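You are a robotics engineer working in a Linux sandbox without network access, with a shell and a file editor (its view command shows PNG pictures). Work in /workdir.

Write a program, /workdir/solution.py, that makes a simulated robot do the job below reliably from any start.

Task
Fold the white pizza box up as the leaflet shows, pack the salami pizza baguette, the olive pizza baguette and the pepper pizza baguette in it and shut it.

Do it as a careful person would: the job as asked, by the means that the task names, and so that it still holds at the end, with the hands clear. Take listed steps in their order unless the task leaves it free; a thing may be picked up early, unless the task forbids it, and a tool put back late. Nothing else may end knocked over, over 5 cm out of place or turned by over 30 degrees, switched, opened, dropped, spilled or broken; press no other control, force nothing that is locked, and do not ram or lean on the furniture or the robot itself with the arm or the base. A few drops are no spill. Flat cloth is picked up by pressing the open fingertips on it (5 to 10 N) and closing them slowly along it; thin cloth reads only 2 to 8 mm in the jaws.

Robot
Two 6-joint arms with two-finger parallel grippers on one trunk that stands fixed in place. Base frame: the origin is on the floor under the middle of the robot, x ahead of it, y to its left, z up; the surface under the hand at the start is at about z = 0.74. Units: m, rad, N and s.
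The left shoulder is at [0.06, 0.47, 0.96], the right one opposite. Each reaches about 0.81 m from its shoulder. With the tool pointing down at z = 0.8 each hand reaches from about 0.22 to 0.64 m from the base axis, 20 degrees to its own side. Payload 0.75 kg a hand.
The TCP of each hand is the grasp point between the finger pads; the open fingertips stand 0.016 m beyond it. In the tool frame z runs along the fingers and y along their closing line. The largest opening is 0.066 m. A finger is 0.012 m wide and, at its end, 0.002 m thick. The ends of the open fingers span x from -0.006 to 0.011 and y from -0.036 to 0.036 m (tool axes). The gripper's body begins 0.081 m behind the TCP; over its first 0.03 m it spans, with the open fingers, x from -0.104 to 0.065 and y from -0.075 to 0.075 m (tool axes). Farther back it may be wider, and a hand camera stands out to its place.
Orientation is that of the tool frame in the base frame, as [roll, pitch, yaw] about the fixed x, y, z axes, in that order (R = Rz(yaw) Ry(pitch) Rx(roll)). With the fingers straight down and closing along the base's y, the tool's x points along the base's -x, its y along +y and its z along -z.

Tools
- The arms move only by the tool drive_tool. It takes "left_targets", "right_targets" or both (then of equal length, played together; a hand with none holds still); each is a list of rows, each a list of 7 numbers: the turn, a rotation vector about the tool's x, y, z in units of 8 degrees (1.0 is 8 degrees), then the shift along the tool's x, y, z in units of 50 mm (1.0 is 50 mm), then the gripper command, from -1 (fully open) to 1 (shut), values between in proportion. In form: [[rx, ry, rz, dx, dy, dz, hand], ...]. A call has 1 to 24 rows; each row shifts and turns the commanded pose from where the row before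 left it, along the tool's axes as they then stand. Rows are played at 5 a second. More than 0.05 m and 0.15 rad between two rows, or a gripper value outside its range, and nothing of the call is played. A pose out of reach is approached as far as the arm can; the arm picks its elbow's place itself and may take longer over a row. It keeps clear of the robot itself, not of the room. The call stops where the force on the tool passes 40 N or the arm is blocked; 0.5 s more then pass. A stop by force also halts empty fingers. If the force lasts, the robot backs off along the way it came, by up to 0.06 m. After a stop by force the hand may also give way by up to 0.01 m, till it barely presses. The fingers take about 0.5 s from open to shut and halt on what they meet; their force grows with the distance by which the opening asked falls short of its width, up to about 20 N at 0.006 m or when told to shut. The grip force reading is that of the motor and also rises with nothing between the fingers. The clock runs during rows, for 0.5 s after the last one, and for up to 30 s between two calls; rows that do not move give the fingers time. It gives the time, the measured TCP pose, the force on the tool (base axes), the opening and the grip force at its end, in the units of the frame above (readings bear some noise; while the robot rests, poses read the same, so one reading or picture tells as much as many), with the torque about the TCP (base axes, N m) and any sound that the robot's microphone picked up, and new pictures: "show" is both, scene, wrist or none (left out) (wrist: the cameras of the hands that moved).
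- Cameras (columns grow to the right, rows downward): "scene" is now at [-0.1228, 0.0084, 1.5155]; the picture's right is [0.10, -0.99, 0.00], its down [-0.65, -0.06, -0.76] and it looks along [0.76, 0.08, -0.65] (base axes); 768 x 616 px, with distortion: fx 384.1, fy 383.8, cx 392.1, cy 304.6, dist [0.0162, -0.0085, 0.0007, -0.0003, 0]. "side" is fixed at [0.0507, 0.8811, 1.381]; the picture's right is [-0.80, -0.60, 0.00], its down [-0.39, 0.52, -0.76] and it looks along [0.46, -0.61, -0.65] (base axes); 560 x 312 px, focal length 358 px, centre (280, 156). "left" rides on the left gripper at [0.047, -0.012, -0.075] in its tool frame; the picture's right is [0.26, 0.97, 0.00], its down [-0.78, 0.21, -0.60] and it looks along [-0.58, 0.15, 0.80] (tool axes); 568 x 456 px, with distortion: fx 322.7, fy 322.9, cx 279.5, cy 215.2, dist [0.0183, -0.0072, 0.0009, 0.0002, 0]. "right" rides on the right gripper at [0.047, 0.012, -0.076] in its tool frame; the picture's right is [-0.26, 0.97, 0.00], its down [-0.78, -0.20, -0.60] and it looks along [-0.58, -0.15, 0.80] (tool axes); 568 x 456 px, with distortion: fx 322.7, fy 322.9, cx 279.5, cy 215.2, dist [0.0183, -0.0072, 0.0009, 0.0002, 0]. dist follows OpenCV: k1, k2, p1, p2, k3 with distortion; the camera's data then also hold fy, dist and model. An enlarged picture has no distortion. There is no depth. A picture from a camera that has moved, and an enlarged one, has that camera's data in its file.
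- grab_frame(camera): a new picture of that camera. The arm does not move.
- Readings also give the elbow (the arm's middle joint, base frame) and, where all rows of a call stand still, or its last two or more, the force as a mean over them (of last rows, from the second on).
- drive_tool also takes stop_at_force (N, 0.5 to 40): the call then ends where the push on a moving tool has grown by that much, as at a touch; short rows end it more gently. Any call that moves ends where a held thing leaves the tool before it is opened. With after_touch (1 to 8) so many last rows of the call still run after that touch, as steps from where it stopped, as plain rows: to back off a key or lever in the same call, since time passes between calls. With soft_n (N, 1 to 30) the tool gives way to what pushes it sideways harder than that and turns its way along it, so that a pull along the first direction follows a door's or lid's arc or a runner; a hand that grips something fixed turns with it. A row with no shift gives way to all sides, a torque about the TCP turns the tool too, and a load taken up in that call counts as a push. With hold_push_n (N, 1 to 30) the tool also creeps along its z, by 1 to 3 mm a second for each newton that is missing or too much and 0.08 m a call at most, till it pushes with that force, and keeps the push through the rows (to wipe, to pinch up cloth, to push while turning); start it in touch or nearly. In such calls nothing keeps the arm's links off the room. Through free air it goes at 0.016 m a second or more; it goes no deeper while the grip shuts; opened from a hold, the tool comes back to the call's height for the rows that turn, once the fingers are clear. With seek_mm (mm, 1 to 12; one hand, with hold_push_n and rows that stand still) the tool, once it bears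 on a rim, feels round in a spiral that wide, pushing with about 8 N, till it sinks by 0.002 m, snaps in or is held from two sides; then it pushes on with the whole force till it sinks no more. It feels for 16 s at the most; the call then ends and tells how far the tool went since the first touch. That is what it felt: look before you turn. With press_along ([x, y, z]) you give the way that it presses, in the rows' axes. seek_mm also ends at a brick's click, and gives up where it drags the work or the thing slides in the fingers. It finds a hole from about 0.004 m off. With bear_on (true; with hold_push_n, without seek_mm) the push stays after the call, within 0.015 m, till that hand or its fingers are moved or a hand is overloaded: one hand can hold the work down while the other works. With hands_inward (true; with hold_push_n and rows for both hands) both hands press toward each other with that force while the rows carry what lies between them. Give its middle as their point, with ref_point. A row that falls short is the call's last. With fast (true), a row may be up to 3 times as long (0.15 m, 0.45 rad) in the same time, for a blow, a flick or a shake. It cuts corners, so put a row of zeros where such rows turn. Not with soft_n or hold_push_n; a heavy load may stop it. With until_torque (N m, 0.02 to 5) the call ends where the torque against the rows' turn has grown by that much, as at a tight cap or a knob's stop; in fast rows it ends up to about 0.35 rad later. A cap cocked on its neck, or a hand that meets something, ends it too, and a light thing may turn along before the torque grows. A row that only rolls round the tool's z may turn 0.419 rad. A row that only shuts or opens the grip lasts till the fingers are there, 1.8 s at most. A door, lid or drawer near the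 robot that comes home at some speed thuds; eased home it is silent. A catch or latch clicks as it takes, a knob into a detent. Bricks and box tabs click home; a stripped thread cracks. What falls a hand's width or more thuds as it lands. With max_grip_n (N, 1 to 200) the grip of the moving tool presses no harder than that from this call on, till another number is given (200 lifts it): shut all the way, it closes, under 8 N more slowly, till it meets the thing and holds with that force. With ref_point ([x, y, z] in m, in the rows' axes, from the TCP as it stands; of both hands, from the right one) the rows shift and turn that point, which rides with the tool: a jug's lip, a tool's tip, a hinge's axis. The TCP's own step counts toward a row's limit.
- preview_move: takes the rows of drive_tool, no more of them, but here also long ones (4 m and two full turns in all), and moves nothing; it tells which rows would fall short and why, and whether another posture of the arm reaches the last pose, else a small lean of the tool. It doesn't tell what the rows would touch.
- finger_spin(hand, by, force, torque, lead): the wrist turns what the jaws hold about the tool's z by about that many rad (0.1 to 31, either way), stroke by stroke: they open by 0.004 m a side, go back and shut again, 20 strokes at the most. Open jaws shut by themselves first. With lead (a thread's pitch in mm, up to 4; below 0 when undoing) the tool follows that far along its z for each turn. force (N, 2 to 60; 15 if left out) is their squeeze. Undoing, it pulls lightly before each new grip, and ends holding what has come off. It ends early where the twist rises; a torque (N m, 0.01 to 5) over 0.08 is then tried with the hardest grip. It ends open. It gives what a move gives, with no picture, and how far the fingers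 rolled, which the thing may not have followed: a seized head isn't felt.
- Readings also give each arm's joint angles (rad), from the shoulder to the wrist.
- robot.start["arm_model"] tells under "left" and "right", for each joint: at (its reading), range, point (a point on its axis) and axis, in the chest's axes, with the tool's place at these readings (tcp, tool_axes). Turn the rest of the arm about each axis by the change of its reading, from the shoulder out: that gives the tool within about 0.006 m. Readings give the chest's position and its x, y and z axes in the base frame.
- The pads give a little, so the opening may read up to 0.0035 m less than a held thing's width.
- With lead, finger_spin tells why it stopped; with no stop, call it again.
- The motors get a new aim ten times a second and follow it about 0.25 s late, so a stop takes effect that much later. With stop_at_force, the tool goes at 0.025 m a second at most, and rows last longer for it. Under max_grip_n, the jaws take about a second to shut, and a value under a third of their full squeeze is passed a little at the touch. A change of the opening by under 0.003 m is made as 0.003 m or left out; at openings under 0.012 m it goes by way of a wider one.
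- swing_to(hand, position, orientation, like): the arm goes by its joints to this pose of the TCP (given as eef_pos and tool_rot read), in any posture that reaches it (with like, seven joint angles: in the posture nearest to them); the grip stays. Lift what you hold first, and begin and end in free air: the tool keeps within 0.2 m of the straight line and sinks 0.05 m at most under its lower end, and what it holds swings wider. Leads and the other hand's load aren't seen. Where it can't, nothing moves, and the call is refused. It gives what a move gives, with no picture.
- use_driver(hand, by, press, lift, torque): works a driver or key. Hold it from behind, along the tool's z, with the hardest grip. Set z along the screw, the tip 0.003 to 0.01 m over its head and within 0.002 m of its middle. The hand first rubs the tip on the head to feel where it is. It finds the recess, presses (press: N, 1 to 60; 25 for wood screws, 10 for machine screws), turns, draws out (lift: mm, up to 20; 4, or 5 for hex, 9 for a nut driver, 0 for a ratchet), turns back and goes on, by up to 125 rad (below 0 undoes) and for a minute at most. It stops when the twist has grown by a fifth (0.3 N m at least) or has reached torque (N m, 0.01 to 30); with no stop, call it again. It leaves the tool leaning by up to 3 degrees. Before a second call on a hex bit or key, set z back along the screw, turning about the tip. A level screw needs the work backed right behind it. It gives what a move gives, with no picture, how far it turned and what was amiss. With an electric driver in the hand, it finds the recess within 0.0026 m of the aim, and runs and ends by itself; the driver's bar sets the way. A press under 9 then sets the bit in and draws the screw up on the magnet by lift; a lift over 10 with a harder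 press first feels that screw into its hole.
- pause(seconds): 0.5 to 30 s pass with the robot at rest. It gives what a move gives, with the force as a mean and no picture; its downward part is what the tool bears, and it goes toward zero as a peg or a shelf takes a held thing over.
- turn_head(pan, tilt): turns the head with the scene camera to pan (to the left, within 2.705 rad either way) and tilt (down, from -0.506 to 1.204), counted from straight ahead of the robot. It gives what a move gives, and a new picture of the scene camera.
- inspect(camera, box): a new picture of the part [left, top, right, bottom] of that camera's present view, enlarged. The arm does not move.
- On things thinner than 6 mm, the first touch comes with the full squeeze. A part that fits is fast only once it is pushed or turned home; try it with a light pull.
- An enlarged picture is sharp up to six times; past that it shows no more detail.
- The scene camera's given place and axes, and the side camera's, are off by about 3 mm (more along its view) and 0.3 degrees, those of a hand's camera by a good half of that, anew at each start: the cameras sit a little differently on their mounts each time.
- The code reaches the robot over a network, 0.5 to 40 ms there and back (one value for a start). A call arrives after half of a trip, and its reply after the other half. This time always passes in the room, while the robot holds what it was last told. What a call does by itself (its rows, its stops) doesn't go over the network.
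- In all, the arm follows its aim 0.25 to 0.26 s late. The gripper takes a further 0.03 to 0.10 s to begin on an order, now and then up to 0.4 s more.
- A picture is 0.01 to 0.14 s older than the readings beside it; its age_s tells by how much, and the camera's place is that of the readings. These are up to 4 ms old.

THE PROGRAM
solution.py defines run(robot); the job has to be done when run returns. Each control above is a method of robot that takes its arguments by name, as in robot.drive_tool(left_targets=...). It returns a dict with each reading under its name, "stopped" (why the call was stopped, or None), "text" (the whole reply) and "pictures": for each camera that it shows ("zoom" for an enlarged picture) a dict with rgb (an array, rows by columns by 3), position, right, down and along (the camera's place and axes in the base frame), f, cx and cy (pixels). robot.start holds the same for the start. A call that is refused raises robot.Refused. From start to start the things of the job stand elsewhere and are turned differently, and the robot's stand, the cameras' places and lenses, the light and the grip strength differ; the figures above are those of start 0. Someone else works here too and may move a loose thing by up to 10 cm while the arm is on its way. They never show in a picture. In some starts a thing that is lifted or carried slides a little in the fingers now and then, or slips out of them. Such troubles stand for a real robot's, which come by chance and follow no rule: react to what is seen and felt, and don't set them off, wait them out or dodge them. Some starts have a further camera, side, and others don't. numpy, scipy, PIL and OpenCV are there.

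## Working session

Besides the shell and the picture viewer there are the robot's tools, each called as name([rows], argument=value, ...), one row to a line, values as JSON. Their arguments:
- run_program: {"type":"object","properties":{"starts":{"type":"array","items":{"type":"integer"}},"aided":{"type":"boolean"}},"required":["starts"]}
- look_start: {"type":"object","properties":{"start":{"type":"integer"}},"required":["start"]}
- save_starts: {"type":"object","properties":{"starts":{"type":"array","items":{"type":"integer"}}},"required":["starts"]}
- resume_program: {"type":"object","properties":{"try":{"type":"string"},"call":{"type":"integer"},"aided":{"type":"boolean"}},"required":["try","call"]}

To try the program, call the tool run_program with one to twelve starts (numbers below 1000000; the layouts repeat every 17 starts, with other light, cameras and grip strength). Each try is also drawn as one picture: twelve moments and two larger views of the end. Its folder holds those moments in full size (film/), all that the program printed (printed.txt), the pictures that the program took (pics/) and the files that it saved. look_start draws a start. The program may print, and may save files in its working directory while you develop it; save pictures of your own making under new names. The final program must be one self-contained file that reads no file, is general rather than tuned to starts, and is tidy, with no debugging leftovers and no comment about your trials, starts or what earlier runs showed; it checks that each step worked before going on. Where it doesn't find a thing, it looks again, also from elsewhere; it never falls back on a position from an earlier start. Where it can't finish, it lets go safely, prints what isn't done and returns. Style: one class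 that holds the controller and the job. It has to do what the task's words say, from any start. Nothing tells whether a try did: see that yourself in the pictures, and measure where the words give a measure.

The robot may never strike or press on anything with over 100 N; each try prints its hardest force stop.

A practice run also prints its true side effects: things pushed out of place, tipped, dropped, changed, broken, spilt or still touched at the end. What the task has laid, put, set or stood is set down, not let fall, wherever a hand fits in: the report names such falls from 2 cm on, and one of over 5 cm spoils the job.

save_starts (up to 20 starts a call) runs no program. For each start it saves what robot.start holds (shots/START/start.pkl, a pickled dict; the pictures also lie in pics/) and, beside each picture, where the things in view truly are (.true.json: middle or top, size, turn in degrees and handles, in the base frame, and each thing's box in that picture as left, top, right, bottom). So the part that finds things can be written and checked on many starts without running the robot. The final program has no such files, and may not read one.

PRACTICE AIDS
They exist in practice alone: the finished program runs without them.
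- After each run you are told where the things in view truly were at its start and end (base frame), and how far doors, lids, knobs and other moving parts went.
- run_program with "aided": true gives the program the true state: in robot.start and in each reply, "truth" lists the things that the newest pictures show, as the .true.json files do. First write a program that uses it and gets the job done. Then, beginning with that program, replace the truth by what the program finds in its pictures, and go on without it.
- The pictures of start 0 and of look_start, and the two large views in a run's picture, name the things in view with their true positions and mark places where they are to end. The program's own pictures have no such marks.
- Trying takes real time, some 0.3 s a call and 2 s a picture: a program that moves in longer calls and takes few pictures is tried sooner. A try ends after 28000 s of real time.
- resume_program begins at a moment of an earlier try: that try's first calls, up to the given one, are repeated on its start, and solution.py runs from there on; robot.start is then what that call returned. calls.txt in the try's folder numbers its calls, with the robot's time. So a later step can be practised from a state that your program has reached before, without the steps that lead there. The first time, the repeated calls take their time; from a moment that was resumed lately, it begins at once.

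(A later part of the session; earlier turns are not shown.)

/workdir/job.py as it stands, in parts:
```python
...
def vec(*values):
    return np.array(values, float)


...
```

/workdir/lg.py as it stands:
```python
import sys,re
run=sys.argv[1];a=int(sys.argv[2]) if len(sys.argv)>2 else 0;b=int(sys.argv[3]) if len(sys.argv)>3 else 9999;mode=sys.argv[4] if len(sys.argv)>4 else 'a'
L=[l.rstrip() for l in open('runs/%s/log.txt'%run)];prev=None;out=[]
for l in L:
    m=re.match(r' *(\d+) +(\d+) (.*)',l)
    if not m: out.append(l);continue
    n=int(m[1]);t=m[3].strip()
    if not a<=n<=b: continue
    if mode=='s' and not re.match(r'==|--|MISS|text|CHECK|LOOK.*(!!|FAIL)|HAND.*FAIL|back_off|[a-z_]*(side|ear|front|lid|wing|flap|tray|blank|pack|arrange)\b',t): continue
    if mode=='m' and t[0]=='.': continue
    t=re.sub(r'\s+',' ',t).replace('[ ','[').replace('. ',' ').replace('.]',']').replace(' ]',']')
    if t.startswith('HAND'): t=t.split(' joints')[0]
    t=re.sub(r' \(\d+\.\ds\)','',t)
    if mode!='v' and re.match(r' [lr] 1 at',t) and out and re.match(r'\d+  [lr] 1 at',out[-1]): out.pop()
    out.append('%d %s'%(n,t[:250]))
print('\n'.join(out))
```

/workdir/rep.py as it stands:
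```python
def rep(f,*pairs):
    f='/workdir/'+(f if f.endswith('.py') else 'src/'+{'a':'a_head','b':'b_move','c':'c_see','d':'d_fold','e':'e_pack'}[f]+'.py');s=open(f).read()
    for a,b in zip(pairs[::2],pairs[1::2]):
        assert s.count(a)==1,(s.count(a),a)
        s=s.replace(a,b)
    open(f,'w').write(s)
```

```bash
cd /workdir && python3 lg.py 063_start12 250 460 a | cut -c1-190 | head -190
```

```text
250  r 27 at [-132 -706.1 304.8] off [2 0.2 -4.5] 1.4° w 40.7/40 F [1 0 -5]
251 LOOK ok 0.96 box [388 101] 3.9 err [-3.6 1.7] -0.1 |NS 85/? FS 75/? NB 85/? FB 84/? NF 87/? FF 92/?
252 CHECKPOINT 5 call 252
252 == 5 lock the front wall
252 lock_front
252 restore_blank
252 raise_front
252 approach left [-108 35 27]
254  l 33 at [-115.4 56.2 73.9] off [-3.9 2.4 -4.6] 0.5° w 31.0/30 F [1 0 3]
255 LOOK ok 0.96 box [388 101] 3.9 err [-3.5 1.8] 0.2 |NS 85/86 FS 76/74 NB 85/84 FB 84/84 NF 86/87 FF 92/93
256 HAND left FAIL 0.60 tip moved [0 0 0]
257  l 1 at [-116 57 72.7] off [-4.6 3.1 -5.8] 0.6° w 31.0/30 F [1 0 4]
258  l 5 at [-110.9 36.8 23] off [-2.8 1.8 -4] 0.3° w 31.0/30 F [-4 6 4]
261  l 1 at [-107.8 34.4 25.8] off [0.3 -0.6 -1.1] 0.3° w 31.0/30 F [4 -7 -5]
261 pinch left
262  l 5 at [-107.5 35.3 26.7] off [0.6 0.3 -0.2] 0.1° w 1.8/0 F [3 -5 0]
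262 approach right [-75 -234 34] [-75 -234 76]
264  r 28 at [-78.5 -237.3 69.8] off [-3.5 -3.8 -6.2] 1.1° w 0.0/0 F [1 1 2]
265 LOOK ok 0.96 box [388 101] 3.9 err [-3.1 1.6] 0.1 |NS 86/86 FS 75/74 NB 85/84 FB 84/84 NF 87/87 FF 92/93
266 HAND right ok 0.98 tip moved [0.6 -0.2 -0]
267  r 1 at [-78.4 -237.4 68.5] off [-3.4 -3.9 -7.5] 1.3° w 0.0/0 F [6 5 -5]
268  r 5 at [-80.2 -235.5 27.6] off [-5.2 -2 -6.4] 1.0° w 0.0/0 F [-5 -4 5]
271  r 1 at [-75.1 -234.3 31.9] off [-0.1 -0.8 -2.1] 0.4° w 0.0/0 F [6 4 -6]
272  l 7 at [-98.4 35.2 85.2] off [0 0.5 -1.7] 0.5° w 1.8/0 F [-2 0 -7]
273  r 8 at [-72.6 -204.9 9] off [2.4 -3.4 1] 0.5° w 0.0/0 F [-5 -9 5]
274  l 7 at [-100.3 32.4 29.3] off [5.3 -2.6 4.4] 1.2° w 1.8/0 F [-4 6 5]
274 carry [376 87]
275  l 22 at [-112.3 27.9 27.5] off [3.4 -1 2.5] 0.7° w 1.8/0 F [-2 8 6]
275  r 22 at [-91.7 -120.4 96] off [3.2 -1 2.5] 0.8° w 0.0/0 F [-5 -9 2]
276  r 17 at [-69.4 -68.5 54.1] off [5.6 3.5 13.5] 1.6° w 0.0/0 F [0 1 10]
276 let_go left 0.03 0.07
277  l 3 at [-104.6 32.5 26.5] off [1 -2.5 1.5] 0.5° w 29.9/30 F [-2 5 3] max_grip_n
278  l 3 at [-104.3 58 90.5] off [-1 -1 -0.2] 0.5° w 29.9/30 F [5 -6 -4]
280  l 27 at [-69.4 512.4 304.4] off [-1.8 1 -5.4] 1.2° w 29.9/30 F [0 0 -6]
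281 LOOK FAIL 0.67 box [376 87] 0.0 err [-5.9 0.8] -1.1 |NS 86/89 FS 75/92!! NB 85/84 FB 84/84 NF 86/90 FF 92/108!! FW 90/90 WT 75/87!! IW 13/13 unseen ['WT', 'FW', 'IW']
282 LOOK ok 0.84 box [377 87] 1.1 err [-4.6 0.7] -0.0 |NS 90/89 FS 89/92 NB 85/84 FB 84/84 NF 87/90 FF 92/108!! FW 90/90 WT 78/88!! IW 20/13!!
282 approach left [45 -89 73] [45 -89 108]
284  l 29 at [41.2 -87.6 102] off [-3.8 1.3 -5.7] 0.8° w 60.1/60 F [-9 13 0]
285 LOOK ok 0.88 box [378 87] 1.1 err [-3.7 1.1] 0.0 |NS 90/89 FS 91/92 NB 84/84 FB 84/84 NF 87/90 FF 108/106 FW 90/90 WT 88/89 IW 13/13
286 HAND left FAIL 0.65 tip moved [0 0 0]
287  l 1 at [40.8 -87.4 101.7] off [-4.2 1.4 -6] 0.9° w 60.1/60 F [-10 14 -1]
288  l 4 at [40.7 -86.2 66.2] off [-4.3 2.7 -6.5] 0.7° w 60.1/60 F [-2 2 2]
291  l 1 at [46 -86 70.2] off [1 2.9 -2.5] 0.4° w 60.1/60 F [-8 12 0]
292  l 7 at [45.4 -87.1 43.4] off [0.4 -0.8 4.4] 0.5° w 50.4/51 F [-6 7 7]
293 text: None ['right hand out of reach, approached as far as the arm can: row 2 (row 2: the arm would meet the other arm; short by 0.01 m and 0.0 rad)']
293  r 2 at [-78.9 -73 79.1] off [0 0 0] 0.0° w 0.0/0 F [-1 -0 -5]
293 MISS the arm was stopped: out of reach < play < play < follow < shift < lock_front
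293 back_off
294  l 3 at [46 -88.3 44.1] off [0.5 -1 1.1] 0.3° w 65.5/66 F [-8 12 4] max_grip_n
295  l 6 at [36.1 -80.9 102.2] off [1.9 2.6 -9.8] 0.4° w 65.5/66 F [2 -3 -4]
296  r 3 at [-77.6 -72.5 84] off [0.5 -0.2 2.5] 0.1° w 15.1/15 F [-1 -1 -4] max_grip_n
297  r 6 at [-79.2 -114.4 148.7] off [1.4 0.8 12] 1.5° w 15.1/15 F [6 9 -4]
300  l 29 at [-58.1 512.2 302.4] off [1.7 -0.4 -7.3] 1.6° w 65.5/66 F [8 4 3]
303  r 26 at [-83.5 -694.9 301.4] off [0.8 1 -7.9] 1.4° w 29.9/30 F [-1 0 -6]
303 find_box
305 LOOK ok 0.84 box [375 95] -0.5 err [-3.1 2] 0.5 |NS 85/? FS 86/? NB 86/? FB 85/? NF 87/? FF 86/? FW 92/? WT 5/? IW 85/?
306 LOOK ok 0.89 box [374 95] -0.6 err [-3.6 1.6] 0.4 |NS 86/? FS 85/? NB 85/? FB 84/? NF 87/? FF 87/? FW 92/? WT 3/? IW 84/?
306 lock_front
306 restore_blank
306 approach left [-108 35 27]
308  l 32 at [-111.8 55.2 72.9] off [-1.3 1.4 -5.7] 0.4° w 34.6/34 F [1 0 5]
309 LOOK ok 0.86 box [374 95] -0.6 err [-3.7 1.3] 0.1 |NS 86/86 FS 85/85 NB 85/84 FB 84/84 NF 87/87 FF 87/? FW 91/52!! WT 3/53!! IW 84/3!!
310 HAND left FAIL 0.45 tip moved [0 0 0]
311  l 1 at [-112.3 55.5 72.4] off [-1.8 1.6 -6.2] 0.4° w 34.6/34 F [-1 1 2]
312  l 5 at [-108 35.2 23.7] off [-0.2 0.2 -3.2] 0.3° w 34.6/34 F [-3 6 4]
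315  l 1 at [-108.3 35.8 25] off [-0.5 0.8 -2] 0.6° w 34.6/34 F [0 2 -5]
315 pinch left
316  l 5 at [-107.6 34.3 26.7] off [0.2 -0.7 -0.3] 0.5° w 1.8/0 F [-0 -1 0]
316 carry [402 87]
317  l 4 at [-82.4 27 27] off [-1.8 0.5 0.1] 0.6° w 1.8/0 F [-5 7 2]
317 let_go left
318  l 3 at [-108.7 35.5 27.3] off [-0.8 0.5 0.3] 0.5° w 25.9/26 F [-4 5 2] max_grip_n
319  l 3 at [-112.4 57.9 81.6] off [-1.7 2.4 -1.7] 0.8° w 25.9/26 F [5 -5 -4]
321  l 32 at [-94.4 512.3 304.5] off [-0.7 0.8 -5.2] 1.0° w 28.8/30 F [-5 -4 -4]
322 LOOK ok 0.91 box [399 87] -0.2 err [-3.7 0.8] -0.2 |NS 86/? FS 85/? NB 84/? FB 84/? NF 87/? FF 87/? FW 50/? WT 54/? IW 3/?
322 raise_front
322 approach left [-108 35 27]
324  l 32 at [-111.7 54 76.4] off [-1.4 0.2 -2.2] 0.4° w 28.8/30 F [2 -1 4]
325 LOOK ok 0.86 box [399 87] -0.2 err [-3.7 1.1] 0.2 |NS 86/86 FS 84/85 NB 84/84 FB 84/84 NF 87/87 FF 91/? FW 50/51 WT 54/53 IW 3/3
326 HAND left FAIL 0.38 tip moved [0 0 0]
327  l 1 at [-112.2 55 75.2] off [-1.8 1.2 -3.4] 0.4° w 28.8/30 F [1 -1 4]
328  l 5 at [-108.1 36.2 23.3] off [-0.3 1.2 -3.6] 0.2° w 28.8/30 F [-4 6 3]
331  l 1 at [-110 35.9 23.7] off [-2.2 0.9 -3.2] 0.5° w 28.8/30 F [5 -7 -6]
331 pinch left
332  l 5 at [-110.9 35.6 24.1] off [-3.2 0.6 -2.8] 0.6° w 1.8/0 F [6 -7 -1]
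332 approach right [-75 -146 21]
334  r 29 at [-80.8 -181.6 56.7] off [-0.8 -2.1 -7.3] 0.8° w 0.0/0 F [2 1 3]
335 LOOK ok 0.87 box [394 87] -0.9 err [-3.3 1.8] -0.1 |NS 88/87 FS 85/85 NB 84/84 FB 85/84 NF 86/87 FF 92/93 FW 49/51 WT 54/53 IW 4/3
336 HAND right FAIL 0.10 tip moved [0 0 0]
337  r 1 at [-82.1 -181.6 52.9] off [-2.1 -2.2 -11.1] 1.4° w 0.0/0 F [7 7 -6]
338  r 5 at [-77.7 -149.2 13] off [-2.7 -3.2 -7.7] 1.0° w 0.0/0 F [-4 -7 5]
342  l 1 at [-106 33.7 26.5] off [-0.4 -1.3 1.5] 0.3° w 1.8/0 F [-6 6 3]
342 carry [375 87]
343  l 10 at [-123.7 33.8 24.5] off [1.8 0.9 -0.5] 0.4° w 1.8/0 F [8 -3 -3]
343  r 10 at [-92.5 -115 42] off [0 -1.9 0.5] 0.1° w 0.0/0 F [-5 -9 3]
344  r 10 at [-72.5 -68.2 50.9] off [2.5 3.8 10.3] 1.3° w 0.0/0 F [2 3 6]
344 let_go left 0.03 0.07
345  l 3 at [-107.2 35.9 24.9] off [-1.6 0.9 -0.1] 0.6° w 29.9/30 F [-1 0 -3] max_grip_n
346  l 3 at [-104.4 57.1 88.9] off [-1.1 -1.8 -1.8] 0.3° w 29.9/30 F [4 -7 -4]
348  l 27 at [-66.5 511 300.6] off [0.1 -0.5 -9.2] 1.2° w 29.9/30 F [1 -0 -5]
349 LOOK ok 0.87 box [372 91] 1.2 err [-4.3 1.1] -0.2 |NS 92/90 FS 90/91 NB 84/84 FB 84/84 NF 86/90 FF 92/92 FW 86/88 WT 86/98!! IW 18/13
349 approach left [45 -90 62] [45 -90 97]
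351  l 29 at [44.9 -88.3 91.3] off [-0.1 2 -5.3] 0.3° w 56.9/57 F [-10 13 1]
352 LOOK ok 0.89 box [373 90] 1.2 err [-3.7 1.2] 0.0 |NS 91/90 FS 91/91 NB 84/84 FB 84/84 NF 86/90 FF 92/90 FW 87/88 WT 97/98 IW 18/14
353 HAND left FAIL 0.60 tip moved [0 0 0]
354  l 1 at [45.1 -88.7 91.5] off [0.1 1.6 -5.1] 0.4° w 56.9/57 F [-10 14 -0]
355  l 4 at [44.9 -88.6 54.7] off [-0.1 1.7 -6.9] 0.8° w 56.9/57 F [-1 0 2]
358  l 1 at [44.7 -90.4 64.9] off [-0.3 -0.2 3.3] 0.3° w 56.9/57 F [-4 5 3]
359  l 5 at [44.1 -87.3 42.3] off [-0.9 -1 3.3] 0.3° w 50.8/51 F [10 -14 -3]
360  r 2 at [-74.8 -75 91.2] off [-0.4 -1.1 0.6] 0.2° w 0.0/0 F [-1 -1 -5]
362  r 48 at [-82.4 -699.8 303.3] off [-2.1 -0.7 -6] 1.6° w 31.0/30 F [-0 0 3]
363  l 5 at [50.1 -98 47.4] off [5.1 -7.4 26.3] 2.7° w 43.6/43 F [-8 14 18]
364  l 5 at [51.7 -108.3 47.8] off [6.7 -11.8 38.1] 3.6° w 28.4/27 F [-13 18 22]
365  l 2 at [51.9 -108.7 47.8] off [6.9 -12.1 38.1] 3.7° w 28.4/27 F [-11 16 22]
366  l 6 at [52.1 -112.8 49.2] off [7.1 -10.2 39.2] 3.7° w 11.2/0 F [-12 20 24]
367  l 5 at [52.4 -114.8 53.5] off [7.4 -12.2 35.5] 4.0° w 0.0/0 F [12 -15 9]
368  l 6 at [52.2 -121.2 52.6] off [7.2 -13.2 39.6] 4.5° w 0.0/0 F [9 -13 11]
368  l 5 at [52.2 -121.2 52.6] off [7.2 -13.2 39.6] 4.5° w 0.0/0 F [9 -13 11]
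368 MISS the left arm doesn't reach < play < play < follow < lock_front
368 back_off
369  l 3 at [52.4 -121.7 54.6] off [0.1 -0.5 2] 0.3° w 14.4/15 F [7 -9 8] max_grip_n
370  l 6 at [37.9 -98.3 101.9] off [-4.3 6.4 -18] 2.5° w 15.1/15 F [9 -14 -3]
373  l 28 at [-52 510 305.3] off [1.5 0.7 -4.4] 1.2° w 29.9/30 F [8 3 3]
373 find_box
375 LOOK ok 0.82 box [372 108] 1.1 err [-3.3 1.8] 0.1 |NS 85/? FS 85/? NB 86/? FB 85/? NF 86/? FF 93/? FW 92/? WT 98/? IW 17/?
376 LOOK ok 0.90 box [371 108] 1.1 err [-3.5 1.6] 0.1 |NS 86/? FS 84/? NB 85/? FB 84/? NF 86/? FF 93/? FW 92/? WT 99/? IW 18/?
376 lock_front
376 restore_blank
376 approach left [-108 35 27]
378  l 33 at [-111.2 55.7 74.1] off [-1 1.9 -4.5] 0.9° w 33.1/34 F [-1 2 3]
379 LOOK ok 0.85 box [371 107] 1.1 err [-4 1.2] 0.1 |NS 87/86 FS 84/85 NB 85/84 FB 84/84 NF 87/87 FF 93/? FW 92/52!! WT 98/58!! IW 17/4!!
380 HAND left FAIL 0.53 tip moved [0 0 0]
381  l 1 at [-111.2 56.6 72.9] off [-1 2.8 -5.7] 0.9° w 33.1/34 F [1 -0 4]
382  l 5 at [-108.3 37.2 23] off [-0.5 2.2 -3.9] 0.7° w 33.1/34 F [-4 6 4]
385  l 1 at [-107.4 37.5 24.7] off [0.3 2.5 -2.3] 0.7° w 33.1/34 F [4 -5 -6]
385 pinch left
386  l 5 at [-107.7 36.5 26.5] off [0.1 1.5 -0.5] 0.4° w 1.8/0 F [1 -4 0]
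386 carry [402 87]
387  l 5 at [-75.2 16.9 29.2] off [1.4 0.8 2.2] 0.5° w 1.8/0 F [-4 6 2]
387 let_go left
388  l 3 at [-105.2 36 29.2] off [2.6 1 2.2] 0.4° w 25.9/26 F [-6 5 3] max_grip_n
389  l 3 at [-110.1 57.7 82.5] off [0.4 2.2 -0.8] 0.4° w 25.9/26 F [4 -7 -4]
391  l 32 at [-95.6 512.4 306.9] off [-2 0.8 -2.9] 0.9° w 28.8/30 F [-5 -5 -5]
392 LOOK ok 0.89 box [402 87] 0.4 err [-3.7 0.7] 0.4 |NS 87/? FS 84/? NB 84/? FB 84/? NF 87/? FF 93/? FW 50/? WT 57/? IW 7/?
392 raise_front
392 approach left [-108 35 27]
394  l 32 at [-110.3 56.4 74.5] off [-0.7 2.6 -4.1] 0.8° w 28.8/30 F [2 0 2]
395 LOOK ok 0.78 box [402 87] 0.4 err [-4.1 1] 0.2 |NS 87/86 FS 84/85 NB 84/84 FB 84/84 NF 87/87 FF 93/? FW 49/51 WT 60/58 IW 5/4
396 HAND left FAIL 0.50 tip moved [0 0 0]
397  l 1 at [-111.1 57 73] off [-1.5 3.2 -5.6] 1.1° w 28.8/30 F [-0 1 3]
398  l 5 at [-107.7 37.6 23.3] off [-0.2 2.6 -3.6] 0.6° w 28.8/30 F [-3 5 4]
401  l 1 at [-110 36 24] off [-2.5 1 -3] 0.7° w 28.8/30 F [-0 -1 -5]
401 pinch left
402  l 5 at [-108.4 35.9 25] off [-0.9 0.9 -2] 0.6° w 1.8/0 F [2 -2 0]
402 approach right [-75 -146 20]
404  r 29 at [-82.6 -180.8 57.3] off [-2 -1.3 -6.5] 0.8° w 0.0/0 F [2 1 2]
405 LOOK ok 0.83 box [403 86] 0.7 err [-1.6 1.6] 0.4 |NS 87/87 FS 86/85 NB 84/84 FB 84/84 NF 87/87 FF 92/93 FW 49/51 WT 59/58 IW 7/4
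406 HAND right FAIL 0.12 tip moved [0 0 0]
407  r 1 at [-83.5 -180.8 55.9] off [-2.8 -1.4 -7.9] 1.2° w 0.0/0 F [-6 -5 2]
408  r 5 at [-78.2 -148.3 12.9] off [-3.2 -2.3 -7.6] 1.1° w 0.0/0 F [-4 -6 5]
412  l 1 at [-107.4 33.8 25.2] off [-1.8 -1.2 0.2] 0.4° w 1.8/0 F [-6 5 4]
412 carry [375 87]
413  l 11 at [-131.3 39.2 24.5] off [1.7 1.5 -0.4] 0.4° w 1.8/0 F [7 -3 -2]
413  r 11 at [-102.8 -112.5 40.1] off [1.3 -3.4 -1.4] 0.8° w 0.0/0 F [-4 -9 3]
414  r 9 at [-73.7 -68 50.8] off [1.3 4.1 10.2] 1.2° w 0.0/0 F [1 2 8]
414 let_go left 0.03 0.07
415  l 3 at [-108.5 38.2 24.9] off [-2.9 3.2 -0.1] 0.4° w 29.9/30 F [-1 3 -3] max_grip_n
416  l 3 at [-105.6 59.3 86] off [-2.3 0.4 -4.7] 0.8° w 29.9/30 F [4 -6 -4]
418  l 27 at [-67.6 510.4 304.5] off [-1.1 -1.2 -5.3] 1.0° w 29.9/30 F [1 0 -6]
419 LOOK ok 0.89 box [371 91] 0.9 err [-4.1 1] 0.1 |NS 92/91 FS 89/90 NB 84/84 FB 84/84 NF 87/90 FF 92/90 FW 86/87 WT 85/98!! IW 17/16
419 approach left [45 -90 62] [45 -90 97]
421  l 29 at [44.6 -87.7 88.7] off [-0.4 2.4 -8.7] 0.6° w 58.0/58 F [-9 14 0]
422 LOOK ok 0.90 box [371 91] 0.9 err [-4 1.5] 0.1 |NS 92/91 FS 89/90 NB 84/84 FB 84/84 NF 87/90 FF 92/90 FW 86/88 WT 97/98 IW 17/17
423 HAND left FAIL 0.50 tip moved [0 0 0]
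424  l 1 at [45 -88.4 88.9] off [-0 1.7 -8.5] 0.5° w 58.0/58 F [-8 12 -0]
425  l 4 at [44 -87.3 54.7] off [-1 2.8 -7.7] 1.0° w 58.0/58 F [2 -2 3]
428  l 1 at [44.4 -91.4 63.2] off [-0.6 -1.3 0.7] 0.4° w 58.0/58 F [2 -2 -5]
429  l 5 at [44.9 -84.6 38.6] off [-0.1 1.7 -0.4] 0.4° w 50.8/51 F [11 -15 -2]
430  r 2 at [-71.7 -76.2 90.9] off [0.9 -1.2 0.3] 0.5° w 0.0/0 F [-1 -2 -5]
432  r 48 at [-77.4 -699.1 304.8] off [-2.4 1.2 -4.4] 1.4° w 29.2/30 F [2 0 5]
433  l 5 at [47.8 -92.1 28.1] off [2.8 -1.5 7] 1.1° w 42.5/43 F [-9 12 6]
434 text: stopped in row 5 (left hand): the held thing left the tool; the commanded pose is now the measured one ['stopped in row 5 (left hand): the held thing left the tool; the commanded p
434  l 5 at [48.3 -98 19] off [0 0 0] 0.0° w 26.6/27 F [-8 11 1]
435  l 2 at [48.3 -98.3 18.9] off [3.3 -1.7 9.1] 1.0° w 26.6/27 F [-2 6 6]
436  l 6 at [48.9 -102.7 19.6] off [3.9 -0.1 9.6] 0.8° w 17.3/0 F [-8 16 5]
437  l 5 at [47 -104.8 26.5] off [2 -2.3 8.5] 0.9° w 8.3/0 F [-0 3 -5]
438 text: None ['heard: click, click']
438  l 5 at [45.6 -105.8 22] off [0.6 -1.9 9.7] 0.7° w 10.4/0 F [8 -12 0]
439  l 5 at [48 -105.4 19.4] off [3 -2.6 6.2] 1.1° w 8.3/0 F [-10 15 3]
440  l 5 at [46.3 -106.6 23.2] off [1.3 -2.7 10.9] 1.0° w 10.1/0 F [9 -13 1]
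```

```bash
cd /workdir && cat rep.py && cat > /tmp/p1.py <<'EOF'
from rep import rep
rep('a','''    weight = vec(0, -0.42 - 3.6 * out, 0.15 + 1.9 * out, 0, -0.15 - 1.3 * out, 0)
    return np.radians(weight + way * vec(0.15, 0.95 + 2.1 * out, 0.45, 0.25, 0.3, 0.2))''',
'''    weight = vec(0, -1.25 - 2.6 * out, -0.5 + 1.9 * out, 0, 0.05 - 1.3 * out, 0)
    return np.radians(weight + way * vec(0.15, 1.05 + 2.2 * out, 0.48, 0.25, 0.3, 0.2))''')
EOF
python3 lagfit.py runs/063_start10 runs/063_start12 runs/063_start2 runs/063_start6 runs/063_start7; cat runs/064_start2/printed.txt | head -70 | cut -c1-200
```

```text
def rep(f,*pairs):
    f='/workdir/'+(f if f.endswith('.py') else 'src/'+{'a':'a_head','b':'b_move','c':'c_see','d':'d_fold','e':'e_pack'}[f]+'.py');s=open(f).read()
    for a,b in zip(pairs[::2],pairs[1::2]):
        assert s.count(a)==1,(s.count(a),a)
        s=s.replace(a,b)
    open(f,'w').write(s)
203
runs/063_start10 left 50 res mean [ 0.03 -0.59 -0.5  -0.09  0.2   0.11] sd [0.25 0.41 0.43 0.28 0.37 0.4 ]
runs/063_start10 right 12 res mean [ 0.23 -0.4  -1.02 -0.53  0.38  0.54] sd [0.43 0.48 0.56 0.46 0.32 0.61]
runs/063_start12 left 59 res mean [ 0.16 -0.43 -0.66 -0.19  0.34  0.28] sd [0.38 0.43 0.6  0.47 0.44 0.56]
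runs/063_start12 right 21 res mean [ 0.06 -0.76 -0.38 -0.04  0.03  0.09] sd [0.23 0.3  0.36 0.42 0.29 0.44]
runs/063_start2 left 16 res mean [ 0.01 -0.58 -0.45  0.06  0.14 -0.04] sd [0.13 0.23 0.33 0.18 0.36 0.25]
runs/063_start2 right 3 res mean [-0.02 -0.61 -0.52 -0.02  0.04 -0.07] sd [0.08 0.34 0.19 0.13 0.04 0.13]
runs/063_start6 left 19 res mean [ 0.04 -0.74 -0.37 -0.07  0.14  0.1 ] sd [0.18 0.18 0.28 0.17 0.24 0.22]
runs/063_start6 right 3 res mean [-0.03 -0.45 -0.86  0.28  0.12 -0.12] sd [0.06 0.22 0.49 0.15 0.2  0.21]
runs/063_start7 left 17 res mean [-0.   -0.66 -0.47 -0.03  0.1  -0.13] sd [0.17 0.21 0.32 0.25 0.34 0.27]
runs/063_start7 right 3 res mean [-0.02 -0.76 -0.39 -0.08 -0.07  0.04] sd [0.13 0.28 0.57 0.1  0.44 0.17]
travel 146
0 [ 0.09 -0.57  0.11  0.07] sd 0.30 | grav [0.13 0.   0.07 0.  ] sd 0.30 old rms 0.34
1 [-0.99 -2.39  1.11  2.27] sd 0.29 | grav [-0.   -2.34  0.16  2.27] sd 0.29 old rms 0.70
2 [-0.44 -0.02  0.51  0.72] sd 0.39 | grav [ 0.29 -2.76  0.22  0.77] sd 0.38 old rms 0.70
3 [-0.11  0.61  0.15  0.11] sd 0.34 | grav [-0.19 -9.18  0.09 -0.26] sd 0.33 old rms 0.38
4 [ 0.05  0.04  0.23 -0.4 ] sd 0.32 | grav [ 0.06 -0.5   0.27 -1.43] sd 0.32 old rms 0.40
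5 [ 0.1  -0.93  0.15  0.53] sd 0.44 | grav [  0.16 -46.02   0.07 282.02] sd 0.45 old rms 0.49
follow 57
0 [-0.05 -0.39  0.15  0.37] sd 0.16 | grav [-0.06  0.    0.16  0.  ] sd 0.16 old rms 0.17
1 [-0.99 -0.64  0.99  0.48] sd 0.32 | grav [-0.82 -0.39  0.83  0.38] sd 0.32 old rms 0.66
2 [-0.46 -2.19  0.23 -0.1 ] sd 0.40 | grav [ 1.17 -6.49  0.29 -0.34] sd 0.37 old rms 0.82
3 [-0.07 -0.2   0.03 -0.27] sd 0.35 | grav [-0.09 -9.87  0.04 -7.9 ] sd 0.35 old rms 0.43
4 [0.18 0.65 0.23 0.32] sd 0.33 | grav [0.18 4.16 0.24 1.15] sd 0.32 old rms 0.51
5 [ 0.07  0.38  0.05 -1.07] sd 0.43 | grav [   0.09   74.98    0.16 -581.1 ] sd 0.44 old rms 0.47
{'stopped': None, 'text': 'every row is in reach', 'every row is in reach': '', 'truth': [{'name': 'white pizza box', 'centre': [0.461, 0.281, 0.741], 'size': [0.213, 0.213, 0.003], 'yaw': -3.0, 'tilt
time_s: 7.7
left_eef_pos: [0.556, 0.4693, 1.002]
left_tool_rot: [3.131, 0.071, 2.792]
left_contact_force: [-2.2, 0.5, 1.5]
left_torque: [0.01, -0.18, -0.02]
left_grip_width: 0.0659
left_gripper_force: 0.1
left_joint angles: [-0.005, 0.442, 0.0, 1.145, 0.014, 1.485, -0.354]
left_elbow: [0.242, 0.471, 1.2059]
right_eef_pos: [0.2849, -0.0543, 1.0466]
right_tool_rot: [-3.133, -0.005, -3.14]
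right_contact_force: [-1.5, -3.6, -2.0]
right_torque: [0.14, -0.04, -0.02]
right_grip_width: 0.0659
right_gripper_force: 0.0
right_joint angles: [1.075, 0.421, 0.0, 1.026, 0.002, 1.705, 1.072]
right_elbow: [0.1
go real 1.1 sim 0.8
pause real 13.6 sim 10.5
zoom real 1.7 sim 0.0
grab real 0.8 sim 0.0
still real 4.8 sim 5.3
```

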